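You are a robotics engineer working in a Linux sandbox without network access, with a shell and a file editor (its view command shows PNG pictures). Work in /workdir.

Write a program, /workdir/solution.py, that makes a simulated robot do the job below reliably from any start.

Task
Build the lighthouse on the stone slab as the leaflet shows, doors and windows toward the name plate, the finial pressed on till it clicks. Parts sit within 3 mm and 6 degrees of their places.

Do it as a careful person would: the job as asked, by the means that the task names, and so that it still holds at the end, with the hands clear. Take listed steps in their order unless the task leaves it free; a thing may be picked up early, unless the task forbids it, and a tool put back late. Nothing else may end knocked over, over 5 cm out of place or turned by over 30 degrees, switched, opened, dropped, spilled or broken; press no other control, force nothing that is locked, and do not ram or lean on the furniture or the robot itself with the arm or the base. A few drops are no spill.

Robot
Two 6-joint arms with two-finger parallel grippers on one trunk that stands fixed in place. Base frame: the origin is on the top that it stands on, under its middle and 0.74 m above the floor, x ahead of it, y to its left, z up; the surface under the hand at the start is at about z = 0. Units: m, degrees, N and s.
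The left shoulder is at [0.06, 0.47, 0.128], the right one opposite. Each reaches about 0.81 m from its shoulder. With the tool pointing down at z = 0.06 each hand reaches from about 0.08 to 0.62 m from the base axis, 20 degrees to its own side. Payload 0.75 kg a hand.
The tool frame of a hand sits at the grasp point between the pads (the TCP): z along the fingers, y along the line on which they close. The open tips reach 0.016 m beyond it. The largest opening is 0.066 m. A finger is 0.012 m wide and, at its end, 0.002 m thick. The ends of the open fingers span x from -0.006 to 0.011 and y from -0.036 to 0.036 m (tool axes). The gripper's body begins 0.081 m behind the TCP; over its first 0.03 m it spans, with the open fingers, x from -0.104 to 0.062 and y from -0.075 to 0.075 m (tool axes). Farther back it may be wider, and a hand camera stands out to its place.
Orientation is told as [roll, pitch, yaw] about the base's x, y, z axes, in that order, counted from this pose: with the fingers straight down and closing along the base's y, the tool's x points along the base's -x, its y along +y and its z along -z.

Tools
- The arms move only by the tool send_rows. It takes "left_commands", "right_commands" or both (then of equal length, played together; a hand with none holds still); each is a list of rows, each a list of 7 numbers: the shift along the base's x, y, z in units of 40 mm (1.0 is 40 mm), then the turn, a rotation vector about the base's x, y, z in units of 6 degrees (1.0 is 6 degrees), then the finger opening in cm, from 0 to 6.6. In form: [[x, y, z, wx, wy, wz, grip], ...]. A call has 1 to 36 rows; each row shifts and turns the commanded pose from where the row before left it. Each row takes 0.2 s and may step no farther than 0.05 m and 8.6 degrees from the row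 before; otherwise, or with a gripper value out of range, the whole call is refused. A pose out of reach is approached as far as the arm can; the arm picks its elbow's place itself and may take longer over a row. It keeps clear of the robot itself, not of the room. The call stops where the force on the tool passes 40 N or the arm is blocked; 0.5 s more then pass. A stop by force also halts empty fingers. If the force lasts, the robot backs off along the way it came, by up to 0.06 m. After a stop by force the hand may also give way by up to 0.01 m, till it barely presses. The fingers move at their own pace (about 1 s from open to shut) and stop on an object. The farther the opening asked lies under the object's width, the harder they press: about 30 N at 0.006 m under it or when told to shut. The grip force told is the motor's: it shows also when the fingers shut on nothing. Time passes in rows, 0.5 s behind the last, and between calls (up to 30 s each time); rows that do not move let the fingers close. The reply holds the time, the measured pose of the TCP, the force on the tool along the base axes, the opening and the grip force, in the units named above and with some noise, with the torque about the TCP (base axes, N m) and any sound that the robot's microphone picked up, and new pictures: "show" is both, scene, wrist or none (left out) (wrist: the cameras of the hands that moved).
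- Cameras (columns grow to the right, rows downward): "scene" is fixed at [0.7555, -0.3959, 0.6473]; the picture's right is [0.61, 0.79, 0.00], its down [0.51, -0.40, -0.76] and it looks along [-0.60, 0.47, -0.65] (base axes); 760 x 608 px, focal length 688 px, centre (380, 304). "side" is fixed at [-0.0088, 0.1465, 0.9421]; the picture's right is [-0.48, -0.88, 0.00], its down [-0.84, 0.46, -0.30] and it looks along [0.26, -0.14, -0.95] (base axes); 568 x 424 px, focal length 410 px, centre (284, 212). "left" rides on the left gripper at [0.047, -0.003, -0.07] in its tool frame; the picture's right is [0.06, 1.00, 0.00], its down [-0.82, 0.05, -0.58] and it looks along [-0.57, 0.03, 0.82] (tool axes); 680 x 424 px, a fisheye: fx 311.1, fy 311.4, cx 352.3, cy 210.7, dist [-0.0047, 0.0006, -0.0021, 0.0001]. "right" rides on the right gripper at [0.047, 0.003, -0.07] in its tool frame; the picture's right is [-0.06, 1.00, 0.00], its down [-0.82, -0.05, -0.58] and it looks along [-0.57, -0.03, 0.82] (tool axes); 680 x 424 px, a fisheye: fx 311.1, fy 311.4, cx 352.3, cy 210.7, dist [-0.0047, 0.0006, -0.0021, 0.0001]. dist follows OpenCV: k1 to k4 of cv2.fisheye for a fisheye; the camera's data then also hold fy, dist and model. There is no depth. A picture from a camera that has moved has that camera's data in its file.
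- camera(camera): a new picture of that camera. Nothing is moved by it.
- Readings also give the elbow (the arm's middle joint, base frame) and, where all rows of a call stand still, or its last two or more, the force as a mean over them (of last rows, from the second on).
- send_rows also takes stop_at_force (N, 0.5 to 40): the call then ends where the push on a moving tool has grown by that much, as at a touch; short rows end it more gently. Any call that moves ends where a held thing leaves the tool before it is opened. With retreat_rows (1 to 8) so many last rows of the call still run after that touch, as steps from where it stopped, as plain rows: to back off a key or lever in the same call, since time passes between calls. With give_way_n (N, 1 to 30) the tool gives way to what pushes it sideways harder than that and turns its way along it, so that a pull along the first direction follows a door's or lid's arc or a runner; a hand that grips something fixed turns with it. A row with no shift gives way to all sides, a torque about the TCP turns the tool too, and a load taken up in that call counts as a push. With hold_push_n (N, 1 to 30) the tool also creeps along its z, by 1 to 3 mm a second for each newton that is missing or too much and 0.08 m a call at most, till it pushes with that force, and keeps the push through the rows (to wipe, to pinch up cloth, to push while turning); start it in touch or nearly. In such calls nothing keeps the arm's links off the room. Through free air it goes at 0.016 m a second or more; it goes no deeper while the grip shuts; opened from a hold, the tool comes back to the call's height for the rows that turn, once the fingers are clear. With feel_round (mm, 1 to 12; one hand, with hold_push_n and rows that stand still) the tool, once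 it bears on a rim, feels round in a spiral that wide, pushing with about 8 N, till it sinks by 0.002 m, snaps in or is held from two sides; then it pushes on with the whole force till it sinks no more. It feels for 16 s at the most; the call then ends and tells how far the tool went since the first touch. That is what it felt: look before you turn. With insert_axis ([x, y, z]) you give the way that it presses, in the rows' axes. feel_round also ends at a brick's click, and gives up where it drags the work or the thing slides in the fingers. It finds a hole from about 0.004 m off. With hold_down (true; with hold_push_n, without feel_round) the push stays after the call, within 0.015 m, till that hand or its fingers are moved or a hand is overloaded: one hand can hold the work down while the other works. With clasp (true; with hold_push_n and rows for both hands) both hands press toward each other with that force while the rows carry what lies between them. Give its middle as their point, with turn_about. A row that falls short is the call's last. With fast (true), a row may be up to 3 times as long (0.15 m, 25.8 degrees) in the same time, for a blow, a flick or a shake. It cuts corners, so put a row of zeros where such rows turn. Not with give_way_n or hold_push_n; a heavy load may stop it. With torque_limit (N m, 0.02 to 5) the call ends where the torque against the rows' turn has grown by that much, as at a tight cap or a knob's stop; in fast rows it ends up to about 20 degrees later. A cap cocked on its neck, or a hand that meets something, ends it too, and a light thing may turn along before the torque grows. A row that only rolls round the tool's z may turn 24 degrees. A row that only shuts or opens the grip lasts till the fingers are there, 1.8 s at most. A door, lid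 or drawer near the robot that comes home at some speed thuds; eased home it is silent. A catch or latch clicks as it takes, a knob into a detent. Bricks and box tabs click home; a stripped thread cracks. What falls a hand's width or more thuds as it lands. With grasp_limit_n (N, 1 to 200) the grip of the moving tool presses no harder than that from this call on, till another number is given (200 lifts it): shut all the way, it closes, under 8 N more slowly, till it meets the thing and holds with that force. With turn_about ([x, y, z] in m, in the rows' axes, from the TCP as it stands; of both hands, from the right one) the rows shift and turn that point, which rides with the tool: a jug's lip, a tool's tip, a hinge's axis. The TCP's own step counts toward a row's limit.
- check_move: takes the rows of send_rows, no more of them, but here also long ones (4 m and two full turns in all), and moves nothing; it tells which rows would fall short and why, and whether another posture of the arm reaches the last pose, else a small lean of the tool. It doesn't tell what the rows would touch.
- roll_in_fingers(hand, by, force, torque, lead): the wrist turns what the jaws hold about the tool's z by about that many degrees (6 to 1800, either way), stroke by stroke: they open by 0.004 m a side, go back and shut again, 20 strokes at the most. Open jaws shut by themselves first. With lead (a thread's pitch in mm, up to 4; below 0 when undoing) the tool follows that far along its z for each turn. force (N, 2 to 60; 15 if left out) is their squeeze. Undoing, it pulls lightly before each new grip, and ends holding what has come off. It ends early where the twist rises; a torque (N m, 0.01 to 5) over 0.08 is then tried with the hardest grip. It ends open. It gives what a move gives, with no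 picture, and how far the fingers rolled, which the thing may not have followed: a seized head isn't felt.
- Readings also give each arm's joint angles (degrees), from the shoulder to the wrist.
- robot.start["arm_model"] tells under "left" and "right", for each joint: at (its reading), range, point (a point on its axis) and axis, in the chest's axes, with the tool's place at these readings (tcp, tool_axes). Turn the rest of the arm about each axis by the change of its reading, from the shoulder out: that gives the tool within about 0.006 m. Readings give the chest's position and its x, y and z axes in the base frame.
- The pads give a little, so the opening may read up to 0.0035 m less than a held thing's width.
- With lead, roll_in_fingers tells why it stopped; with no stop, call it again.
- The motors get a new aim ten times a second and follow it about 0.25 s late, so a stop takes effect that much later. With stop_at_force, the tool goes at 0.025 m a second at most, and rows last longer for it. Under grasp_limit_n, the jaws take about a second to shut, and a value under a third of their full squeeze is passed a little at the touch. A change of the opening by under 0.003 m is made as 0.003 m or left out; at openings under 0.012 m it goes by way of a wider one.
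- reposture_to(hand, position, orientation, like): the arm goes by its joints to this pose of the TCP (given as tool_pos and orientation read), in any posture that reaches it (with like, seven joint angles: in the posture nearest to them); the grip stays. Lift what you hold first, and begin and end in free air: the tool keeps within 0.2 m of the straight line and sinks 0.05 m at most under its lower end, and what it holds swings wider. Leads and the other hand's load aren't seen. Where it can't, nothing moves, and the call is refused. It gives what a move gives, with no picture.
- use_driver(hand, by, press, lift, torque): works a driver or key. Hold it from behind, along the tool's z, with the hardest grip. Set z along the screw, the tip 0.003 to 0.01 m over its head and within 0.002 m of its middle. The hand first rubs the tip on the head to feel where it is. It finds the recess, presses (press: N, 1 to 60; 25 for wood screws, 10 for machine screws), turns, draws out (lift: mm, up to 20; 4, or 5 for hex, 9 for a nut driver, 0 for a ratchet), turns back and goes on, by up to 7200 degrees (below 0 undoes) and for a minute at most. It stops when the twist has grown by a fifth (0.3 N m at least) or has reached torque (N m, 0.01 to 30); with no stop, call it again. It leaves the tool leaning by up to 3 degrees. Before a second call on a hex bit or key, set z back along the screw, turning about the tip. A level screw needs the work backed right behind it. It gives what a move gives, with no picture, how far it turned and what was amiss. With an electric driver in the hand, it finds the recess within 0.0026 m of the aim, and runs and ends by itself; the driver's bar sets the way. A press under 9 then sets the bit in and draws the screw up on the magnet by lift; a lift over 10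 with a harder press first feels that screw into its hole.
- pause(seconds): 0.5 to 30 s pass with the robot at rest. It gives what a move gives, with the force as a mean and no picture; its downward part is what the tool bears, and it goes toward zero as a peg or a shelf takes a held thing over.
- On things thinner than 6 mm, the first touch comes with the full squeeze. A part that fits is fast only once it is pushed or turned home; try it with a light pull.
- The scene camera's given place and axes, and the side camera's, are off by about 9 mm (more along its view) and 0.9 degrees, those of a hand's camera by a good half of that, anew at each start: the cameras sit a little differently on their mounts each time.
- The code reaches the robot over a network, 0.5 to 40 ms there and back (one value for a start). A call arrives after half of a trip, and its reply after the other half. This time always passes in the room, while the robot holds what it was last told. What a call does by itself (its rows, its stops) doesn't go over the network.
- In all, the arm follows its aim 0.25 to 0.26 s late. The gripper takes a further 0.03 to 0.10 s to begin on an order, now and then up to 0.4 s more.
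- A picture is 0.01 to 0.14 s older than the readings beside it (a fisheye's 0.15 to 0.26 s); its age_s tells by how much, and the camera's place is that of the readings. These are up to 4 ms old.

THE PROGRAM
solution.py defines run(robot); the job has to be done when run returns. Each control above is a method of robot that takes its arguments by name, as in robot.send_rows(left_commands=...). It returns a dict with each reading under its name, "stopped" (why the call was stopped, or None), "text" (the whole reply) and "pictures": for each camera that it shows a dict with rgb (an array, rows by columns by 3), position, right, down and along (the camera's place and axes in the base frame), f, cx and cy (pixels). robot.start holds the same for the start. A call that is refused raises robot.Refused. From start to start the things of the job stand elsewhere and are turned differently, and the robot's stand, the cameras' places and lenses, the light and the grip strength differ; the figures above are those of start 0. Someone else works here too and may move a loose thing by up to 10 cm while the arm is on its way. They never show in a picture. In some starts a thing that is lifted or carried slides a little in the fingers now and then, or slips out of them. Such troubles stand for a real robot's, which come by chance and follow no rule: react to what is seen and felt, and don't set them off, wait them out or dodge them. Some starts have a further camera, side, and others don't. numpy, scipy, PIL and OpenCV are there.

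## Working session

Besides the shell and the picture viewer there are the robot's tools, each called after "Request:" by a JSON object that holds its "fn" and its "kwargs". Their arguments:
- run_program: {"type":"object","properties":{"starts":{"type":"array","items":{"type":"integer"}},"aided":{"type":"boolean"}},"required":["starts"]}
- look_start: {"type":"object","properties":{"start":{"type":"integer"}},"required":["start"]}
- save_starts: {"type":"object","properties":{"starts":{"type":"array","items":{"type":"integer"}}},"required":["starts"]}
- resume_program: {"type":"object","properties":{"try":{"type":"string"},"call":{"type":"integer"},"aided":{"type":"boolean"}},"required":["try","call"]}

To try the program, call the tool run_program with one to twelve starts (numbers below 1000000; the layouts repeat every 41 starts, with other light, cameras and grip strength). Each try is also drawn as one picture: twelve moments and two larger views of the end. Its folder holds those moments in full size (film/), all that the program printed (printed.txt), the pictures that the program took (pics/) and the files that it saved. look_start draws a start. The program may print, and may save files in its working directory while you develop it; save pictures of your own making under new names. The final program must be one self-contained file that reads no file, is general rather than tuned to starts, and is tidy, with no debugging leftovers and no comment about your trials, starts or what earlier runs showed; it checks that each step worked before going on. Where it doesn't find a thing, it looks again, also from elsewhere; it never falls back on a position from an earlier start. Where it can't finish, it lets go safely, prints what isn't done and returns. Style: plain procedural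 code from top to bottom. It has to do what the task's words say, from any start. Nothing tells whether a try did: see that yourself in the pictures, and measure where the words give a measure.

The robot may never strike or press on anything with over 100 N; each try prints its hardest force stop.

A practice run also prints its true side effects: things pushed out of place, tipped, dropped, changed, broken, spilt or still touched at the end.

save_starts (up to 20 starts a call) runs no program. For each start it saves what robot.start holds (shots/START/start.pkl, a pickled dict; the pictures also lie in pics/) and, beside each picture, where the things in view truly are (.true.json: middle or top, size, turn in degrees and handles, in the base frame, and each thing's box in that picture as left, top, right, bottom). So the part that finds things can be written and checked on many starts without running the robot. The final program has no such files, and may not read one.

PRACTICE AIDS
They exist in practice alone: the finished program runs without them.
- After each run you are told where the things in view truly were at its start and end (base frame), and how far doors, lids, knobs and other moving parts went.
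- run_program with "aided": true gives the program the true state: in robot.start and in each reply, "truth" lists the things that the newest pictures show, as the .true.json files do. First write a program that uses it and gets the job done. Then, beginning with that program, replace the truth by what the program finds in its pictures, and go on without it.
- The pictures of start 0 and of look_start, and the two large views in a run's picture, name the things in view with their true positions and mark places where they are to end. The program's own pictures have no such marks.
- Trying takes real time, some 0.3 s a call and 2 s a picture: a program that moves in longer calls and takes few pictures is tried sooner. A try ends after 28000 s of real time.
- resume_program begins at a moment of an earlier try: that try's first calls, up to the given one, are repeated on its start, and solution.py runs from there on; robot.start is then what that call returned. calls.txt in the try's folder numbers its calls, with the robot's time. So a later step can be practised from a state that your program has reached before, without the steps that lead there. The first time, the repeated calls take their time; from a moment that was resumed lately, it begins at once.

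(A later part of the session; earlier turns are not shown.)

View /workdir/v/a.jpg

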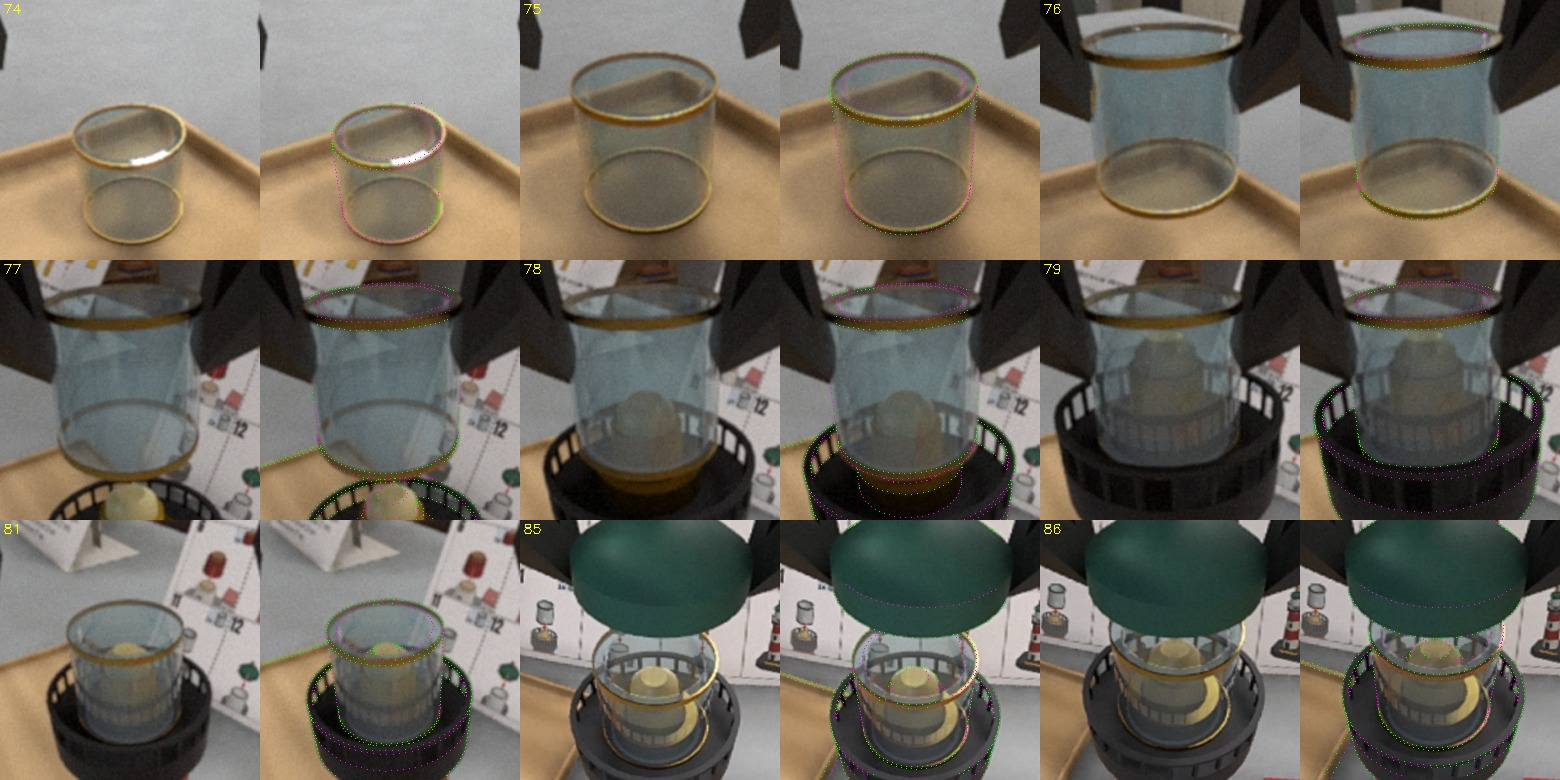

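```bash
cd /workdir; ls dev; wc -l dev/p*.py; cat dev/p1_head.py dev/p2_vision.py
```

```text
V22.pkl
_all.py
fit22.pkl
kin.py
mk.py
mont.py
mv.py
old
old_all.py
p1_head.py
p2_vision.py
p3_fit.py
p4_models.py
p5_arm.py
p6_world.py
p7_motion.py
p8_search.py
p9_task.py
plot.py
probe_base.py
shapes_param.py
t_align.py
t_boot.py
t_err.py
t_find.py
t_finger.py
t_grip.py
t_mask.py
t_parts.py
t_servo.py
t_shape.py
t_slab.py
t_x.py
viz.py
x_aid.py
x_dbg.py
x_play.py
x_press.py
x_rec.py
x_resume.py
x_servo.py
x_survey.py
zoom.py
   24 dev/p1_head.py
  246 dev/p2_vision.py
  129 dev/p3_fit.py
   74 dev/p4_models.py
   76 dev/p5_arm.py
  104 dev/p6_world.py
  129 dev/p7_motion.py
  184 dev/p8_search.py
  181 dev/p9_task.py
   10 dev/plot.py
   26 dev/probe_base.py
 1183 total
import cv2
import numpy as np
from scipy.ndimage import gaussian_filter1d
from scipy.spatial import ConvexHull
from scipy.spatial.transform import Rotation

MM, DEG = 0.001, np.pi / 180
UP = np.array([0.0, 0.0, 1.0])
FISHEYE_RIM = 1.07

PALETTE = dict(table=(140, 140, 140), tray=(152, 120, 83), stone=(88, 88, 91), wood=(175, 130, 91), plate=(195, 158, 68),
               black=(44, 42, 42), finger=(34, 33, 32), white=(192, 184, 174), red=(148, 55, 50), blue=(52, 68, 105),
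               green=(60, 104, 86), orange=(185, 95, 52), yellow=(172, 124, 30), bulb=(196, 180, 130),
               brass=(138, 100, 36), shadow=(60, 35, 12), paper=(179, 171, 168), glass=(180, 188, 178), smoke=(118, 112, 95))
PAINTS, COLOURS = list(PALETTE), np.array(list(PALETTE.values()), float)
OPPONENT = np.array([[0.25, 0.8, 0.4], [0.3, -0.8, 0.4], [0.15, 0.0, -0.8]])
TAPER = np.array([0.35, 0.65, 0.9, 1.0, 0.9, 0.65, 0.35])[:, None]
WIDEST = 0.066
SAG = 5 * MM
PAD = np.array([2.5, 0, 8]) * MM
JOINT_ERROR = np.array([1.5, 1.5, 1.5, 3.0, 2.0, 3.0]) * DEG
DRIFT = (1.0 * MM, 0.25 * DEG)
NUDGE = np.array([1.2 * MM, 1.2 * MM, 0.1 * MM, 0, 0, 0.5 * DEG])
ENOUGH = 0.12


# ---------------------------------------------------------------- geometry

def rot(w):
    """Rotation matrix of a rotation vector (radians)."""
    return cv2.Rodrigues(np.asarray(w, float))[0]


def rotvec(R):
    return Rotation.from_matrix(R).as_rotvec()


def unit(v):
    return v / (np.linalg.norm(v, axis=-1, keepdims=True) + 1e-12)


def pose(p=(0, 0, 0), R=np.eye(3)):
    T = np.eye(4)
    T[:3, :3], T[:3, 3] = R, p
    return T


def upright(x, y, z, yaw=0.0):
    return pose((x, y, z), rot([0, 0, yaw]))


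def apply(T, points):
    return np.asarray(points) @ T[:3, :3].T + T[:3, 3]


def inverse(T):
    return pose(-T[:3, :3].T @ T[:3, 3], T[:3, :3].T)


def nudged(T, step):
    """T shifted by step[:3] and turned about its own origin by step[3:], in base axes."""
    return pose(T[:3, 3] + step[:3], rot(step[3:]) @ T[:3, :3])


def difference(T, origin):
    """The step that takes origin to T."""
    return np.r_[T[:3, 3] - origin[:3, 3], rotvec(T[:3, :3] @ origin[:3, :3].T)]


def adjoint(T):
    """How a small step of a frame, in its own axes, shows in a frame that rides on it at T."""
    back = T[:3, :3].T
    return np.block([[back, back @ np.cross(np.eye(3), T[:3, 3]).T], [np.zeros((3, 3)), back]])


def raised(T, height):
    return pose(height * UP) @ T


def yaw_of(T):
    return np.arctan2(T[1, 0] - T[0, 1], T[0, 0] + T[1, 1])


def angle_between(a, b):
    return np.arccos(np.clip(unit(a) @ unit(b), -1, 1))


def wrap(angle, period=2 * np.pi):
    return (angle + period / 2) % period - period / 2


# ---------------------------------------------------------------- solids and rays

def lathe(rows, at=(0, 0)):
    """A turned solid. Rows are (radius, height, paint up to the next row) in mm, outside first, going up."""
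    profile = np.array([row[:2] for row in rows], float) * MM
    return dict(profile=profile, at=np.array([*at, 0.0]) * MM, hull=ConvexHull(profile).equations,
                paint=np.array([PAINTS.index(row[2]) for row in rows[:-1]]))


def block(corners, paint):
    """A convex solid with these corners (mm)."""
    corners = np.array(corners, float) * MM
    planes = ConvexHull(corners).equations
    planes = planes[np.unique(planes.round(5) + 0.0, axis=0, return_index=True)[1]]
    on = np.abs(corners @ planes[:, :3].T + planes[:, 3]) < 1e-7
    edges = [(corners[i], corners[j]) for i in range(len(corners)) for j in range(i) if (on[i] & on[j]).sum() >= 2]
    return dict(planes=planes, edges=np.array(edges), paint=PAINTS.index(paint))


def box(x0, x1, y0, y1, z0, z1, paint):
    return block([(x, y, z) for x in (x0, x1) for y in (y0, y1) for z in (z0, z1)], paint)


def shape(*solids):
    """Solids that move together, with their bounding box."""
    points = []
    for solid in solids:
        if "profile" in solid:
            points += [solid["at"] + (s * r, s * r, z) for r, z in solid["profile"] for s in (-1, 1)]
        else:
            points += list(solid["edges"].reshape(-1, 3))
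    return dict(solids=solids, low=np.min(points, 0), high=np.max(points, 0))


def hit_lathe(solid, origin, rays):
    o = origin - solid["at"]
    (r0, z0), (r1, z1) = solid["profile"][:-1].T, solid["profile"][1:].T
    a, b = z1 - z0, r0 - r1
    dx, dy, dz = rays.T[:, :, None]
    k = a * r0 + b * (z0 - o[2])
    A = a * a * (dx * dx + dy * dy) - (b * dz) ** 2
    B = a * a * (o[0] * dx + o[1] * dy) + k * b * dz
    C = a * a * (o[0] ** 2 + o[1] ** 2) - k * k
    with np.errstate(all="ignore"):
        root = np.sqrt(np.where(a == 0, 0, B * B - A * C))
        t = (-B - root) / A
        r, z = np.hypot(o[0] + t * dx, o[1] + t * dy), o[2] + t * dz
        other = (a * r + b * z - a * r0 - b * z0) ** 2 > 1e-12 * (a * a + b * b)
        t = np.where(other | (a < 0), (-B + root) / A, t)
        r, z = np.hypot(o[0] + t * dx, o[1] + t * dy), o[2] + t * dz
        along = ((z - z0) * a - (r - r0) * b) / (a * a + b * b)
        off = (a * r + b * z - a * r0 - b * z0) ** 2 > 1e-12 * (a * a + b * b)
        t = np.where((t > 0) & (along >= 0) & (along <= 1) & ~off, t, np.inf)
    i = t.argmin(1)
    t = t[np.arange(len(t)), i]
    radial = unit((o + np.minimum(t, 9)[:, None] * rays) * [1, 1, 0])
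    return t, unit(radial * a[i, None] + np.outer(b[i], UP)), solid["paint"][i]


def hit_block(solid, origin, rays):
    normals = solid["planes"][:, :3]
    slope = rays @ normals.T + 1e-15
    t = -(normals @ origin + solid["planes"][:, 3]) / slope
    enter = np.where(slope < 0, t, -np.inf)
    first, last = enter.max(1), np.where(slope > 0, t, np.inf).min(1)
    return np.where((first < last) & (first > 0), first, np.inf), normals[enter.argmax(1)], np.full(len(rays), solid["paint"])


def cast(bodies, origin, rays):
    """What each ray meets first: distance, surface normal, paint and index of the body (-1: the table or beyond)."""
    depth = np.where(rays[:, 2] < -0.1, -origin[2] / np.minimum(rays[:, 2], -0.1), 9.0)
    normal, index = np.tile(UP, (len(rays), 1)), np.full(len(rays), -1)
    paint = np.full(len(rays), PAINTS.index("table"))
    for i, body in enumerate(bodies):
        R, form = body["T"][:3, :3], body["shape"]
        o, d = (origin - body["T"][:3, 3]) @ R, rays @ R
        t0, t1 = (form["low"] - o) / (d + 1e-15), (form["high"] - o) / (d + 1e-15)
        near = np.nonzero(np.minimum(t0, t1).max(1).clip(0) <= np.maximum(t0, t1).min(1))[0]
        for solid in form["solids"] if len(near) else ():
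            t, n, colour = (hit_lathe if "profile" in solid else hit_block)(solid, o, d[near])
            won = t < depth[near] + np.where(index[near] < 0, 0.02, 0)
            at = near[won]
            depth[at], normal[at], paint[at], index[at] = t[won], n[won] @ R.T, colour[won], i
    return depth, normal, paint, index


def outline(form, eye, spacing):
    """Points on the edges and contours of a shape as seen from eye, and their tangents, in its own frame."""
    points, tangents, lines = [np.zeros((0, 3))], [np.zeros((0, 3))], []
    for solid in form["solids"]:
        if "profile" not in solid:
            lines += list(solid["edges"])
            continue
        e, profile = eye - solid["at"], solid["profile"]
        for r, z in profile[profile[:, 0] > 0]:
            t = np.linspace(0, 2 * np.pi, max(10, int(2 * np.pi * r / spacing)), endpoint=False) + z * 977
            points.append(solid["at"] + np.c_[r * np.cos(t), r * np.sin(t), 0 * t + z])
            tangents.append(np.c_[-np.sin(t), np.cos(t), 0 * t])
        for (r0, z0), (r1, z1) in zip(profile[:-1], profile[1:]):
            cosine = (r0 + (r1 - r0) * (e[2] - z0) / (z1 - z0)) / np.hypot(*e[:2]) if z1 > z0 else 2
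            for side in (-1, 1) if abs(cosine) < 1 else ():
                t = np.arctan2(e[1], e[0]) + side * np.arccos(cosine)
                lines.append([solid["at"] + (r * np.cos(t), r * np.sin(t), z) for r, z in ((r0, z0), (r1, z1))])
    for a, b in lines:
        n = int(np.linalg.norm(b - a) / spacing + 0.6)
        points.append(a + np.outer((np.arange(n) + 0.5) / max(n, 1), b - a))
        tangents.append(np.tile(unit(b - a), (n, 1)))
    return np.vstack(points), np.vstack(tangents)


# ---------------------------------------------------------------- cameras

def make_view(picture, gain=1.0):
    """A hand camera's picture with its lens, its pose as read and the pixels that show the room."""
    axes = Rotation.from_matrix(np.array([picture["right"], picture["down"], picture["along"]]).T).as_matrix()
    rgb = (picture["rgb"] * gain).astype(np.float32)
    view = dict(rgb=rgb, opponent=(rgb @ OPPONENT).astype(np.float32), T=pose(picture["position"], axes), dist=picture["dist"],
                focal=np.array([picture["f"], picture["fy"]]), centre=np.array([picture["cx"], picture["cy"]]))
    view["free"] = np.float32(np.linalg.norm((pixel_grid(view) - view["centre"]) / view["focal"], axis=-1) < FISHEYE_RIM)
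    return view


def shrunk(view, factor):
    """The same view with larger pixels."""
    if factor == 1:
        return view
    levels = view.setdefault("levels", {})
    if factor not in levels:
        levels[factor] = {key: cv2.resize(view[key], None, fx=1 / factor, fy=1 / factor, interpolation=cv2.INTER_AREA)
                          for key in ("opponent", "free")}
    return dict(view, **levels[factor], focal=view["focal"] / factor, centre=(view["centre"] + 0.5) / factor - 0.5)


def pixel_grid(view, step=1):
    height, width = view["rgb"].shape[:2]
    return np.stack(np.meshgrid(np.arange(0, width, step), np.arange(0, height, step)), -1) + (step - 1) / 2


def mask_out(view, form, T):
    """Leave the pixels that this shape covers out of account."""
    grid = pixel_grid(view, 4)
    index = cast([dict(shape=form, T=T)], view["T"][:3, 3], rays_of(view, grid.reshape(-1, 2)))[3]
    covered = cv2.resize(np.float32(index.reshape(grid.shape[:2]) == 0), view["free"].shape[::-1])
    view["free"] = view["free"] * (cv2.dilate(covered, np.ones((3, 3))) < 0.3)


def stretch(view, angle):
    return 1 + sum(k * angle ** (2 * i + 2) for i, k in enumerate(view["dist"]))


def project(view, points):
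    c = (points - view["T"][:3, 3]) @ view["T"][:3, :3]
    rho = np.hypot(c[..., 0], c[..., 1]) + 1e-12
    angle = np.arctan2(rho, c[..., 2])
    return view["centre"] + view["focal"] * c[..., :2] * (angle * stretch(view, np.minimum(angle, 1.3)) / rho)[..., None]


def rays_of(view, pixels):
    m = (pixels - view["centre"]) / view["focal"]
    rho = np.linalg.norm(m, axis=-1, keepdims=True) + 1e-12
    angle = rho / stretch(view, rho / stretch(view, rho))
    return np.concatenate([m / rho * np.sin(angle), np.cos(angle)], -1) @ view["T"][:3, :3].T


def sample(image, pixels, border=cv2.BORDER_REPLICATE):
    """Interpolated values of an image at an array of pixels."""
    flat = pixels.reshape(-1, 2).astype(np.float32)
    grid = np.resize(flat, (len(flat) // 1024 + 1, 1024, 2)) if len(flat) else np.zeros((1, 1, 2), np.float32)
    values = cv2.remap(image, grid, None, cv2.INTER_LINEAR, borderMode=border)
    return values.reshape(-1, *image.shape[2:])[:len(flat)].reshape(*pixels.shape[:-1], *image.shape[2:])


def in_sight(view, pixels):
    return sample(view["free"], pixels, cv2.BORDER_CONSTANT) > 0.99


def shade(paint, normal):
    """The colour that a surface is expected to show under light from above."""
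    return COLOURS[paint] * (0.57 + 0.43 * normal[..., 2:].clip(-0.4))
```

```bash
cd /workdir; cat dev/p3_fit.py dev/p4_models.py
```

```text
# ---------------------------------------------------------------- fitting shapes to pictures

def middle(body):
    return apply(body["T"], (body["shape"]["low"] + body["shape"]["high"]) / 2)


def size_of(body):
    return np.linalg.norm(body["shape"]["high"] - body["shape"]["low"])


def expected_edges(view, chosen, others, spacing=4.0):
    """Visible edge points of the chosen bodies, each with the colour steps expected across it."""
    eye, focal = view["T"][:3, 3], view["focal"][0]
    owner, local, points, tangents = [], [], [], []
    for i, body in enumerate(chosen):
        gap = np.clip(spacing * np.linalg.norm(middle(body) - eye) / focal, size_of(body) / 60, size_of(body) / 18)
        p, t = outline(body["shape"], apply(inverse(body["T"]), eye), gap)
        owner.append(np.full(len(p), i)), local.append(p)
        points.append(apply(body["T"], p)), tangents.append(t @ body["T"][:3, :3].T)
    owner, local, points, tangents = map(np.concatenate, (owner, local, points, tangents))
    pixel = project(view, points)
    along = project(view, points + 1e-4 * tangents) - pixel
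    distance = np.linalg.norm(points - eye, axis=1)
    normal = unit(along[:, ::-1] * [1, -1])
    keep = np.nonzero(in_sight(view, pixel + 3 * normal) & in_sight(view, pixel - 3 * normal)
                      & (np.linalg.norm(along, axis=1) * distance / focal > 0.25e-4))[0]

    def across(offsets):
        rays = rays_of(view, pixel[keep, None] + offsets[:, None] * normal[keep, None]).reshape(-1, 3)
        depth, facing, paint, index = cast(chosen + others, eye, rays)
        shaped = (len(keep), len(offsets))
        return depth.reshape(shaped), shade(paint, facing).reshape(*shaped, 3) @ OPPONENT, index.reshape(shaped)

    depth, colour, index = across(np.array([-0.4, 0.4]))
    keep = keep[(depth.max(1) > distance[keep] * (1 - 1.5 / focal)) & (index == owner[keep, None]).any(1)
                & (np.linalg.norm(colour[:, 1] - colour[:, 0], axis=1) > 7)]
    steps = np.diff(across(np.arange(-3.5, 4))[1], axis=1) * TAPER
    return dict(owner=owner[keep], local=local[keep], pixel=pixel[keep], normal=normal[keep],
                steps=gaussian_filter1d(steps, 0.9, axis=1, mode="constant"))


def edge_merit(view, edges, pixel, reach):
    """How well the picture shows each expected edge, for shifts of up to reach pixels across it."""
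    offsets = np.arange(-reach - 3.5, reach + 4)
    grid = pixel[..., None, :] + offsets[:, None] * edges["normal"][:, None]
    tangent = edges["normal"][:, None, ::-1] * [1, -1]
    colour = (sample(view["opponent"], grid + 0.8 * tangent) + sample(view["opponent"], grid - 0.8 * tangent)) / 2
    seen = np.lib.stride_tricks.sliding_window_view(np.diff(colour, axis=-2), 7, axis=-2)
    size = np.linalg.norm(edges["steps"], axis=(1, 2))[:, None] + 1e-6
    strength = np.einsum("...ndck,nkc->...nd", seen, edges["steps"]) / size
    likeness = strength / (np.sqrt(np.einsum("...ck,...ck,k->...", seen, seen, TAPER[:, 0])) + 1e-6)
    merit = likeness.clip(0, 1) ** 2 * strength.clip(0) / (np.abs(strength) + 2 + 0.15 * size)
    return strength, merit * in_sight(view, grid[..., 3:-4, :])


def matched_edges(view, chosen, others, reach):
    """The expected edges with the place where each is found in the picture and how convincingly."""
    factor = max(1, reach // 4)
    view, reach = shrunk(view, factor), reach // factor
    edges = expected_edges(view, chosen, others, 4.0 if reach < 5 else 7.0)
    strength, merit = edge_merit(view, edges, edges["pixel"], reach + 1)
    before, here, after = strength[:, :-2], strength[:, 1:-1], strength[:, 2:]
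    shifts = np.arange(-reach, reach + 1)
    merit = merit[:, 1:-1] * ((here >= before) & (here > after))
    at = np.arange(len(merit)), (merit * np.exp(-0.7 * (shifts / reach) ** 2)).argmax(1)
    shift = shifts[at[1]] + (0.5 * (after - before)[at] / ((2 * here - before - after)[at].clip(1e-6))).clip(-0.5, 0.5)
    return dict(edges, found=(edges["pixel"] + shift[:, None] * edges["normal"] + 0.5) * factor - 0.5, merit=merit[at])


def edge_errors(view, body, edges, mine):
    """Distances (pixels) of a body's edges from the found ones, and their slopes by a step in the body's own axes."""
    points = apply(body["T"], edges["local"][mine])
    pixels = project(view, points + 1e-5 * np.vstack([np.zeros(3), body["T"][:3, :3].T])[:, None])
    errors = ((pixels - edges["found"][mine]) * edges["normal"][mine]).sum(-1)
    slope = (errors[1:] - errors[0]).T / 1e-5
    return errors[0], np.c_[slope, np.cross(edges["local"][mine], slope)]


def model_error(view, body):
    """Covariance of the error with which one picture shows a body's pose, however many edges it has."""
    ray = (middle(body) - view["T"][:3, 3]) @ body["T"][:3, :3]
    pixel = np.linalg.norm(ray) / view["focal"][0]
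    cov = np.diag(np.repeat([0.1 * MM + 0.15 * pixel, (0.2 * MM + 0.4 * pixel) / size_of(body)], 3) ** 2)
    cov[:3, :3] += np.outer(ray, ray) * ((0.1 * MM + 0.4 * pixel) / size_of(body)) ** 2
    return cov


def fit(view, chosen, others, movers, cov, reaches, hand=None, matches=None):
    """Shift the movers (whose poses have the covariance cov, in their own axes) till the chosen bodies' edges lie on those
    in the picture; the camera rides on hand. Notes in each chosen body how many of its edges were in sight and what share
    of them was found. Returns the step taken and the covariance after it."""
    origins, step = [mover["T"] for mover in movers], np.zeros(len(cov))
    rows = {id(mover): slice(6 * k, 6 * k + 6) for k, mover in enumerate(movers)}
    for reach in reaches:
        edges, matches = matches or matched_edges(view, chosen, others, reach), None
        for tolerance in np.maximum(reach * np.array([1.0, 0.6, 0.35, 0.25]), 0.6):
            H, g = np.zeros_like(cov), np.zeros(len(cov))
            for i, body in enumerate(chosen):
                mine = edges["owner"] == i
                if not mine.any():
                    continue
                error, J = edge_errors(view, body, edges, mine)
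                weight = 4 * edges["merit"][mine] ** 2 / (1 + (error / tolerance) ** 2) ** 2 / max(1, reach / 3) ** 2
                h = J.T @ (J * weight[:, None])
                soften = np.linalg.inv(np.eye(6) + h @ model_error(view, body))
                link = np.zeros((6, len(cov)))
                link[:, rows[id(body)]] = np.eye(6)
                if hand is not None:
                    link[:, rows[id(hand)]] = -adjoint(inverse(hand["T"]) @ body["T"])
                H, g = H + link.T @ soften @ h @ link, g + link.T @ soften @ J.T @ (weight * error)
            after = np.linalg.solve(np.eye(len(cov)) + cov @ H, cov)
            step = after @ (H @ step - g)
            for mover, origin in zip(movers, origins):
                mover["T"] = origin @ nudged(np.eye(4), step[rows[id(mover)]])
            if hand is not None:
                view["T"] = hand["T"] @ hand["mount"]
    for i, body in enumerate(chosen):
        mine = edges["owner"] == i
        support = edges["merit"][mine] * np.exp(-0.5 * edge_errors(view, body, edges, mine)[0] ** 2)
        body.update(edges=len(support), support=support.sum() / max(1, len(support)), matches=edges)
    return step, (after + after.T) / 2


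def spread(T, sigma):
    """Covariance, in the own axes of T, of errors with these sizes along and about the base's axes."""
    turn = np.kron(np.eye(2), T[:3, :3].T)
    return turn @ np.diag(np.square(sigma)) @ turn.T


# ---------------------------------------------------------------- the kit (mm; each thing's origin is under its middle)

def walls(x, y, thickness, height, paint):
    return ([box(-x, x, *sorted((s * y, s * (y - thickness))), 0, height, paint) for s in (-1, 1)]
            + [box(*sorted((s * x, s * (x - thickness))), thickness - y, y - thickness, 0, height, paint) for s in (-1, 1)])


def hoop(inner, outer, low, high, paint):
    return lathe([(r, z, paint) for r, z in ((inner, low), (outer, low), (outer, high), (inner, high), (inner, low))])


def drum(radius, spigot, paint, pane=None):
    solids = [lathe([(0, 0, paint), (radius, 0, paint), (radius - 1.7, 36.2, paint), (spigot, 36.2, "wood"),
                     (spigot, 43.4, "wood"), (spigot - 0.6, 44, "wood"), (0, 44, "wood")])]
    if pane:
        half, low, high, proud = pane
        solids.append(block([(x, y - radius + z / 18, z) for x in (-half, half) for y in (-proud, 2) for z in (low, high)], "blue"))
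    return shape(*solids)


SLAB_RIM = ((-89.7, 29), (-57, 59.3), (68.3, 59.3), (89.5, 39.2), (89.5, -36.2), (67.1, -59.5), (-61.6, -59.5), (-89.7, -39.4))
ROUND_PAD, SQUARE_PAD, BOLLARD = (-37, 8), (45, 22), (48, -36)
TRAY_FLOOR, RIDGE = 5, (32, 265)
TRAY = shape(box(-104, 104, -111, 111, 0, TRAY_FLOOR, "tray"), *walls(104.9, 112.2, 4.1, 15.1, "tray"))
SHAPES = {
    "slab": shape(block([(x, y, z) for x, y in SLAB_RIM for z in (0, 24)], "stone"), box(-57, 13, -54, -36, 24, 24.3, "plate"),
                  block([(SQUARE_PAD[0] + a * (23.6 - c), SQUARE_PAD[1] + b * (15.5 - c), z) for a in (-1, 1) for b in (-1, 1)
                         for c, z in ((0, 24), (0, 31), (0.4, 31.4))], "wood"),
                  lathe([(23, 24, "wood"), (23, 30.9, "wood"), (22.5, 31.4, "wood"), (0, 31.4, "wood")], ROUND_PAD),
                  lathe([(4.8, 24, "black"), (4.8, 44.8, "black"), (3.6, 46, "black"), (0, 46, "black")], BOLLARD)),
    "left tray": TRAY,
    "right tray": TRAY,
    "leaflet": shape(block([(x, y, z) for x in (-210, 210) for y, z in ((-96, 0), (96, 0), RIDGE)], "paper")),
    "cottage": shape(*walls(28, 20, 4, 32, "white"), box(-5, 5, -20.2, -19, 0.5, 22, "blue"),
                     *[box(x - 5, x + 5, -20.2, -19, 12, 22, "blue") for x in (-17, 17)]),
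    "roof": shape(block([(x, y, z) for x in (-29.9, 29.9) for y, z in ((-23, 7.8), (-23, 14.9), (0, 30.9), (23, 14.9), (23, 7.8))], "red"),
                  box(-23.5, 23.5, -15.5, 15.5, 0, 7.8, "red")),
    "life ring": shape(lathe([(5.2, 0, "orange"), (12.7, 0, "orange"), (14.5, 1.8, "orange"), (14.5, 8, "orange"), (12.7, 9.8, "orange"),
                              (6.1, 9.8, "orange"), (5.2, 8.8, "shadow"), (5.2, 0, "shadow")])),
    "door drum": drum(28.8, 20.9, "white", (6.4, 2, 24.4, 0.6)),
    "wide red drum": drum(26.7, 19, "red"),
    "window drum": drum(24.8, 16.9, "white", (4.8, 13.2, 27.4, 1.1)),
    "narrow red drum": drum(22.7, 14.9, "red"),
    "gallery": shape(lathe([(0, 0, "black"), (27.9, 0, "black"), (27.9, 12.7, "black"), (14.1, 12.7, "brass"), (14.1, 20.8, "brass"),
                            (10, 20.8, "brass"), (9.2, 19.9, "shadow"), (9.2, 12.7, "black"), (0, 12.7, "black")]),
                     hoop(26, 27.9, 21.1, 22.7, "black")),
    "lamp": shape(lathe([(0, 0, "yellow"), (8.8, 0, "yellow"), (8.8, 19.5, "yellow"), (7.3, 19.5, "bulb"), (7, 24.2, "bulb"),
                         (4.1, 26.9, "bulb"), (0, 26.9, "bulb")])),
    "lantern": shape(lathe([(14.6, 0, "smoke"), (17.7, 0, "brass"), (17.7, 1.6, "glass"), (17.7, 34.2, "brass"), (17.7, 35.8, "smoke"),
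                            (14.6, 35.8, "glass"), (14.6, 0, "glass")])),
    "dome": shape(lathe([(0, 0, "green"), (13, 0, "green"), (13, 7.1, "green"), (20.9, 7.1, "green"), (20.9, 14.9, "green"), (6.4, 26.6, "green"),
                         (2.85, 26.6, "brass"), (2.85, 32.3, "brass"), (2, 33.1, "brass"), (0, 33.1, "brass")])),
    "finial": shape(lathe([(0, 0, "brass"), (7, 0, "brass"), (7, 14.7, "brass"), (4.9, 19.4, "brass"), (2.3, 21, "brass"), (0, 21, "brass")])),
}

TRUNK = dict(shape=shape(lathe([(0, 0, "black"), (55, 0, "black"), (55, 900, "black"), (0, 900, "black")])), T=np.eye(4))


def jaws(width, whole=False):
    """The finger blades at this opening, in the tool's frame; whole adds the fingers' thick ends."""
    pieces = [[(x, y, 15.8) for x in (-2.1, 7.9) for y in (0, 1.55)] + [(x, y, -25) for x in (-16.2, 16.1) for y in (3.7, 19.2)]]
    if whole:
        pieces += [[(x, y, -25) for x in (-17, 17) for y in (3.7, 20)] + [(x, y, -50) for x in (-27, 22) for y in (5.5, 29)],
                   [(x, y, z) for x, z in ((19, -42), (26, -45), (29, -52), (24, -80), (-24, -80), (-28, -48)) for y in (4.5, 31)]]
    return shape(*[block([(x, s * (y + width / 2 / MM), z) for x, y, z in piece], "finger") for piece in pieces for s in (-1, 1)])


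PARTS = list(SHAPES)[4:]
GROUNDS = {"left tray": TRAY_FLOOR * MM, "right tray": TRAY_FLOOR * MM, "slab": 24 * MM}
KEY_PAINTS = dict(zip(SHAPES, ("stone", "tray", "tray", "paper", "white", "red", "orange", "white", "red", "white", "red", "black",
                               "yellow bulb", "smoke", "green", "brass")))
BRIGHTNESS = dict(stone=(-0.35, 0.15), black=(-0.6, 0.25), white=(-0.25, 0.4), paper=(-0.4, 0.3), table=(-0.45, 0.25), brass=(-0.9, 0.6))
```

```bash
cd /workdir; cat dev/p5_arm.py dev/p6_world.py dev/p7_motion.py
```

```text
# ---------------------------------------------------------------- the arms' geometry

def about(axis, angle):
    c, s = np.cos(angle), np.sin(angle)
    return np.array({"y": [[c, 0, s], [0, 1, 0], [-s, 0, c]], "z": [[c, -s, 0], [s, c, 0], [0, 0, 1]]}[axis])


def tool_axes(azimuth, tilt):
    """Fingers that close level and lean from straight down toward azimuth, with the camera under them."""
    return about("z", azimuth) @ about("y", np.pi - tilt)


def read_tool(reply, side):
    turn = Rotation.from_euler("xyz", reply[side + "_orientation"], degrees=True).as_matrix()
    return pose(reply[side + "_tool_pos"], turn @ tool_axes(0, 0))


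def make_arm(start, side):
    """An arm's links and limits from the robot's model of it, and its state at the start."""
    model = start["arm_model"][side]
    shoulder, elbow, wrist = np.array(model["point"])[[1, 3, 5]]
    upper = elbow - shoulder
    limits = np.radians(np.array(model["range"])[[0, 1, 3, 4, 5, 6]])
    crook = np.arctan2(np.hypot(*upper[:2]) * np.sign(upper[:2] @ (wrist - shoulder)[:2]), upper[2]) - model["at"][1] * DEG
    limits[1:3] += [[crook], [-crook]]
    arm = dict(side=side, shoulder=shoulder + start["chest position"], limits=limits,
               links=np.linalg.norm([upper, wrist - elbow, model["tcp"] - wrist], axis=1),
               tool=read_tool(start, side), width=start[side + "_grip_width"], opening=WIDEST)
    arm.update(q=joints_for(arm, arm["tool"]), command=arm["tool"], T=arm["tool"], offsets=np.zeros(6), holds=None)
    return arm


def chain(arm, q):
    """The tool's pose for joint angles q, and each joint's place and axis."""
    R, p, places, axes = np.eye(3), arm["shoulder"], [], []
    for axis, angle, length in zip("zyyzyz", q, (0, arm["links"][0], 0, arm["links"][1], 0, arm["links"][2])):
        places.append(p), axes.append(R[:, "xyz".index(axis)])
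        R = R @ about(axis, angle)
        p = p + length * R[:, 2]
    return pose(p, R), np.array(places), np.array(axes)


def tool_at(arm, q):
    return chain(arm, q)[0]


def jacobian(arm, q):
    T, places, axes = chain(arm, q)
    return np.c_[np.cross(axes, T[:3, 3] - places), axes].T


def joints_for(arm, T):
    """Joint angles (elbow up, wrist bent down) for a pose of the tool; out of reach, the elbow comes out straight."""
    upper, fore, hand = arm["links"]
    x, y, z = T[:3, 3] - hand * T[:3, 2] - arm["shoulder"]
    elbow = np.arccos(np.clip((x * x + y * y + z * z - upper ** 2 - fore ** 2) / (2 * upper * fore), -1, 1))
    lift = np.arctan2(np.hypot(x, y), z) - np.arctan2(fore * np.sin(elbow), upper + fore * np.cos(elbow))
    R = (about("z", np.arctan2(y, x)) @ about("y", lift + elbow)).T @ T[:3, :3]
    return np.array([np.arctan2(y, x), lift, elbow, np.arctan2(R[1, 2], R[0, 2]), np.arccos(np.clip(R[2, 2], -1, 1)),
                     np.arctan2(R[2, 1], -R[2, 0])])


def true_joints(arm, T):
    """The motors' angles that put the hand truly at T, by what the pictures have shown of the arm's errors."""
    return joints_for(arm, T @ inverse(arm["T"]) @ tool_at(arm, arm["q"] + arm["offsets"])) - arm["offsets"]


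def true_tool(arm, q):
    return tool_at(arm, q + arm["offsets"]) @ inverse(tool_at(arm, arm["q"] + arm["offsets"])) @ arm["T"]


def joint_room(arm, q):
    """How far the joints are from their ends, from a straight elbow and from a straight wrist."""
    return min((q - arm["limits"][:, 0]).min(), (arm["limits"][:, 1] - q).min(), q[2] - 14 * DEG, q[4] - 12 * DEG)


# ---------------------------------------------------------------- what is believed about the arms and the things

def make_world(robot):
    """One joint estimate holds both hands' true poses, the things' poses and the errors of the joints' readings."""
    arms = {side: make_arm(robot.start, side) for side in ("left", "right")}
    things = {name: dict(name=name, shape=form, T=np.eye(4), known=False, built=False) for name, form in SHAPES.items()}
    movers = [*arms.values(), *things.values()]
    cov = np.eye(6 * (len(movers) + 2)) * MM ** 2
    for k, mover in enumerate(movers):
        mover["rows"] = slice(6 * k, 6 * k + 6)
    world = dict(robot=robot, arms=arms, things=things, movers=movers, cov=cov)
    for k, arm in enumerate(arms.values(), len(movers)):
        arm["joint_rows"] = slice(6 * k, 6 * k + 6)
        spreads = np.vstack([own_jacobian(arm, arm["q"]), np.eye(6)]) * JOINT_ERROR
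        both = np.r_[arm["rows"], arm["joint_rows"]]
        cov[np.ix_(both, both)] = spreads @ spreads.T + np.diag([2 * MM] * 3 + [DEG] * 3 + [0] * 6) ** 2
    return world


def own_jacobian(arm, q):
    return np.kron(np.eye(2), tool_at(arm, q + arm["offsets"])[:3, :3].T) @ jacobian(arm, q + arm["offsets"])


def believe(world, thing, T, sigma):
    """Take a thing to be at T, give or take sigma, whatever was believed before."""
    rows = thing["rows"]
    world["cov"][rows, :] = world["cov"][:, rows] = 0
    world["cov"][rows, rows] = spread(T, sigma)
    thing.update(T=T, known=True)


def attach(world, thing, base, T, sigma):
    """Take a thing to be at T in the frame of a hand or of another thing, give or take sigma."""
    carry = np.eye(len(world["cov"]))
    carry[thing["rows"]] = adjoint(T) @ carry[base["rows"]]
    world["cov"] = carry @ world["cov"] @ carry.T
    thing.update(T=base["T"] @ T, known=True)
    doubt(world, thing, sigma)


def doubt(world, thing, sigma):
    world["cov"][thing["rows"], thing["rows"]] += spread(thing["T"], sigma)


def loosen(world):
    """Allow for things having been nudged a little: the slab with what is built on it, the others each by itself."""
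    slab = world["things"]["slab"]
    riders = np.zeros((len(world["cov"]), 6))
    for thing in known_things(world, [arm["holds"] for arm in world["arms"].values()]):
        if thing is slab or thing["built"]:
            riders[thing["rows"]] = adjoint(inverse(slab["T"]) @ thing["T"])
        doubt(world, thing, NUDGE * (0.12 if thing is slab or thing["built"] else 1))
    world["cov"] += riders @ spread(slab["T"], NUDGE) @ riders.T


def known_things(world, but=()):
    return [thing for thing in world["things"].values() if thing["known"] and not any(thing is other for other in but)]


def take_readings(world, reply):
    """Carry the hands' poses, and what they hold, along with the motors' readings."""
    for side, arm in world["arms"].items():
        tool = read_tool(reply, side)
        q = joints_for(arm, tool)
        T, cov = true_tool(arm, q), world["cov"]
        riders = np.zeros((len(cov), 6))
        riders[arm["rows"]] = np.eye(6)
        if arm["holds"] is not None:
            grip = inverse(arm["T"]) @ arm["holds"]["T"]
            riders[arm["holds"]["rows"]], arm["holds"]["T"] = adjoint(grip), T @ grip
        carry = np.eye(len(cov))
        carry[:, arm["joint_rows"]] += riders @ (own_jacobian(arm, q) - own_jacobian(arm, arm["q"]))
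        way = np.linalg.norm(q - arm["q"])
        world["cov"] = carry @ cov @ carry.T + riders @ np.diag(np.repeat(DRIFT, 3) ** 2 * way) @ riders.T
        arm.update(T=T, q=q, tool=tool, width=reply[side + "_grip_width"], force=np.array(reply[side + "_contact_force"]))


def calibrate_camera(world, arm):
    """Find how the hand's camera sits on its mount from the open fingers in its first picture."""
    view = make_view(world["robot"].start["pictures"][arm["side"]])
    blades = dict(shape=jaws(arm["width"]), T=arm["tool"])
    mask_out(view, shape(*jaws(arm["width"] - 4 * MM, True)["solids"][2:]), arm["tool"])
    lever = adjoint(inverse(view["T"]) @ arm["tool"])
    fit(view, [blades], [], [blades], lever @ np.diag([5 * MM] * 3 + [0.4 * DEG] * 3) ** 2 @ lever.T, (30, 20, 10, 5, 3, 2))
    arm.update(mount=inverse(blades["T"]) @ view["T"], gain=1.0)
    return blades["support"]


def take_view(world, arm):
    """A new picture of a hand's camera, at the pose that it is believed to have."""
    send(world, arm, [arm["command"]])
    view = make_view(world["robot"].camera(camera=arm["side"])["pictures"][arm["side"]], arm["gain"])
    view["T"] = arm["T"] @ arm["mount"]
    mask_out(view, jaws(arm["width"], True), arm["T"])
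    return view


def update(world, arm, view, chosen, reaches, matches=None):
    """Bring all beliefs in line with the chosen things' edges in a picture."""
    step, world["cov"] = fit(view, chosen, known_things(world, chosen), world["movers"], world["cov"], reaches, arm, matches)
    for each in world["arms"].values():
        each["offsets"] = each["offsets"] + step[each["joint_rows"]]


# ---------------------------------------------------------------- keeping clear of things

def surface_points(form, spacing):
    """Points along a shape's edges."""
    return np.vstack([outline(form, eye, spacing)[0] for eye in ([9.0, 0, 0], [0, 9.0, 0])[:1 + ("profile" in form["solids"][0])]])


def hand_points(width):
    """Points that stand for the gripper, in the tool's frame, and the room that each needs."""
    body = shape(box(-35, 35, -75, 75, -108, -81, "finger"), box(-12, 12, -75, 75, -108, -81, "finger"),
                 box(20, 63, -13, 13, -92, -68, "finger"), box(-104, -25, -32, 32, -140, -93, "finger"),
                 box(-28, 28, -30, 30, -230, -108, "finger"))
    points = np.vstack([surface_points(jaws(width), 4 * MM), surface_points(jaws(width, True), 12 * MM), surface_points(body, 14 * MM)])
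    return points, np.clip(1 * MM + 0.07 * (16 * MM - points[:, 2]), 0, 15 * MM)


def clearance(points, room, obstacles):
    """The least distance of the points from the table and the obstacles, beyond the room that they need."""
    least = (points[:, 2] - room).min()
    for body in obstacles:
        local = apply(inverse(body["T"]), points)
        near = np.maximum(body["shape"]["low"] - local, local - body["shape"]["high"]).max(1) - room < min(least, 0.04)
        for solid in body["shape"]["solids"] if near.any() else ():
            p, planes = local[near], solid.get("planes", solid.get("hull"))
            if "profile" in solid:
                p = np.c_[np.hypot(*(p - solid["at"])[:, :2].T), p[:, 2]]
            least = min(least, ((p @ planes[:, :-1].T + planes[:, -1]).max(1) - room[near]).min())
    return min(least, 0.04)


def arm_clearance(arm, q, hand, obstacles):
    """The clearance of the hand's points and the forearm with the joints at q."""
    elbow, wrist = chain(arm, q + arm["offsets"])[1][[2, 4]]
    points = np.vstack([apply(true_tool(arm, q), hand[0]), np.linspace(elbow, wrist, 10)])
    return clearance(points, np.r_[hand[1], [0.045] * 10], obstacles + [TRUNK])


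# ---------------------------------------------------------------- moving

def send(world, arm, commands, **options):
    """Lead the hand through these commanded poses, in rows of a size that the robot takes."""
    rows = []
    for T in commands:
        step = difference(T, arm["command"]) / np.repeat([0.04, 6 * DEG], 3)
        count = int(max(np.linalg.norm(step[:3]) / 1.2, np.linalg.norm(step[3:]) / 1.4)) + 1
        rows += [[*(step / count).tolist(), arm["opening"] * 100]] * count
        arm["command"] = T
    for first in range(0, len(rows), 36):
        reply = world["robot"].send_rows(**{arm["side"] + "_commands": rows[first:first + 36]}, show="none", **options)
        take_readings(world, reply)
        if reply["stopped"] or "as far as the arm can" in reply["text"]:
            arm["command"] = arm["tool"]
            reply["stopped"] = reply["stopped"] or "out of reach"
            break
    return reply


def lifted_joints(arm, T, level):
    """Joints for the hand lifted from T to this level, drawn in toward the shoulder as far as that needs."""
    inward = unit((arm["shoulder"] - T[:3, 3]) * [1, 1, 0])
    for pull in np.arange(0, 0.2, 0.02):
        q = true_joints(arm, pose(pull * inward + max(0, level - T[2, 3]) * UP) @ T)
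        if joint_room(arm, q) > 0:
            return q
    return true_joints(arm, T)


def joint_path(arm, stations):
    path = []
    for a, b in zip(stations, stations[1:]):
        count = int(np.abs(b - a) @ [0.6, 0.6, 0.45, 0.2, 0.3, 0.25] / 0.04) + 1
        path += list(a + np.outer(np.arange(1, count + 1) / count, b - a))
    return path


def travel(world, arm, goal):
    """Move the hand to a pose in free air, by the lowest way that keeps it and its load clear of everything."""
    hand, held = hand_points(arm["width"]), arm["holds"]
    if held is not None:
        load = apply(inverse(arm["T"]) @ held["T"], surface_points(held["shape"], 10 * MM))
        hand = np.vstack([hand[0], load]), np.r_[hand[1], [3 * MM] * len(load)]
    obstacles, end = known_things(world, [held]), true_joints(arm, goal)
    wanted = min(22 * MM, *[arm_clearance(arm, q, hand, obstacles) - 3 * MM for q in (arm["q"], end)])
    best = None
    for level in np.arange(min(arm["T"][2, 3], goal[2, 3]), 0.42, 0.03):
        rise, fall = lifted_joints(arm, arm["T"], level), lifted_joints(arm, goal, level)
        path = joint_path(arm, [arm["q"], rise, rise, fall, fall, end])
        room = min(arm_clearance(arm, q, hand, obstacles) for q in path)
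        if best is None or room > best[0] + MM:
            best = room, path
        if room >= wanted:
            break
    loosen(world)
    return not send(world, arm, [raised(tool_at(arm, q), SAG) for q in best[1]])["stopped"]


def steer(world, arm, body, error):
    """Correct the command by what the hand or its load is off; turns too small for the motors to follow are left out."""
    turn = error[3:] * (np.linalg.norm(error[3:]) > 0.6 * DEG)
    step = np.r_[error[:3] + np.cross(turn, (arm["T"] - body["T"])[:3, 3]), turn]
    shares = np.linspace(0, 1, int(np.linalg.norm(step[:3]) / (12 * MM)) + 2)[1:]
    return send(world, arm, [nudged(arm["command"], step * share) for share in shares])


def sink(world, arm, body, goal, sideways, height):
    """Bring the hand, or what it holds, down to a pose close by in ever smaller steps, correcting the command by the
    readings. It keeps from going back up, since the joints' friction throws it sideways when it does."""
    for _ in range(14):
        error = difference(goal, body["T"])
        off, above = np.hypot(*error[:2]), -error[2]
        if off < sideways and abs(above) < height and np.linalg.norm(error[3:]) < 1.5 * DEG:
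            return True
        drop = 0.7 * above if above < -height else max(0, min(0.8 * above, above - 2 * off + sideways))
        if steer(world, arm, body, np.r_[error[:2] * (0.7 if off < 4 * MM else 0.95), -drop, 0.8 * error[3:]])["stopped"]:
            break
    return False


def set_fingers(world, arm, opening, **options):
    arm["opening"] = float(np.clip(opening, 0, WIDEST))
    return send(world, arm, [arm["command"]] * 2, **options)


def camera_pose(arm, point, distance, azimuth, slant):
    """The hand's pose from which its camera sees a point, slant degrees off the plumb line."""
    R = tool_axes(azimuth, slant - 35 * DEG)
    return pose(point - R @ (arm["mount"][:3, 3] + distance * arm["mount"][:3, 2]), R)
```

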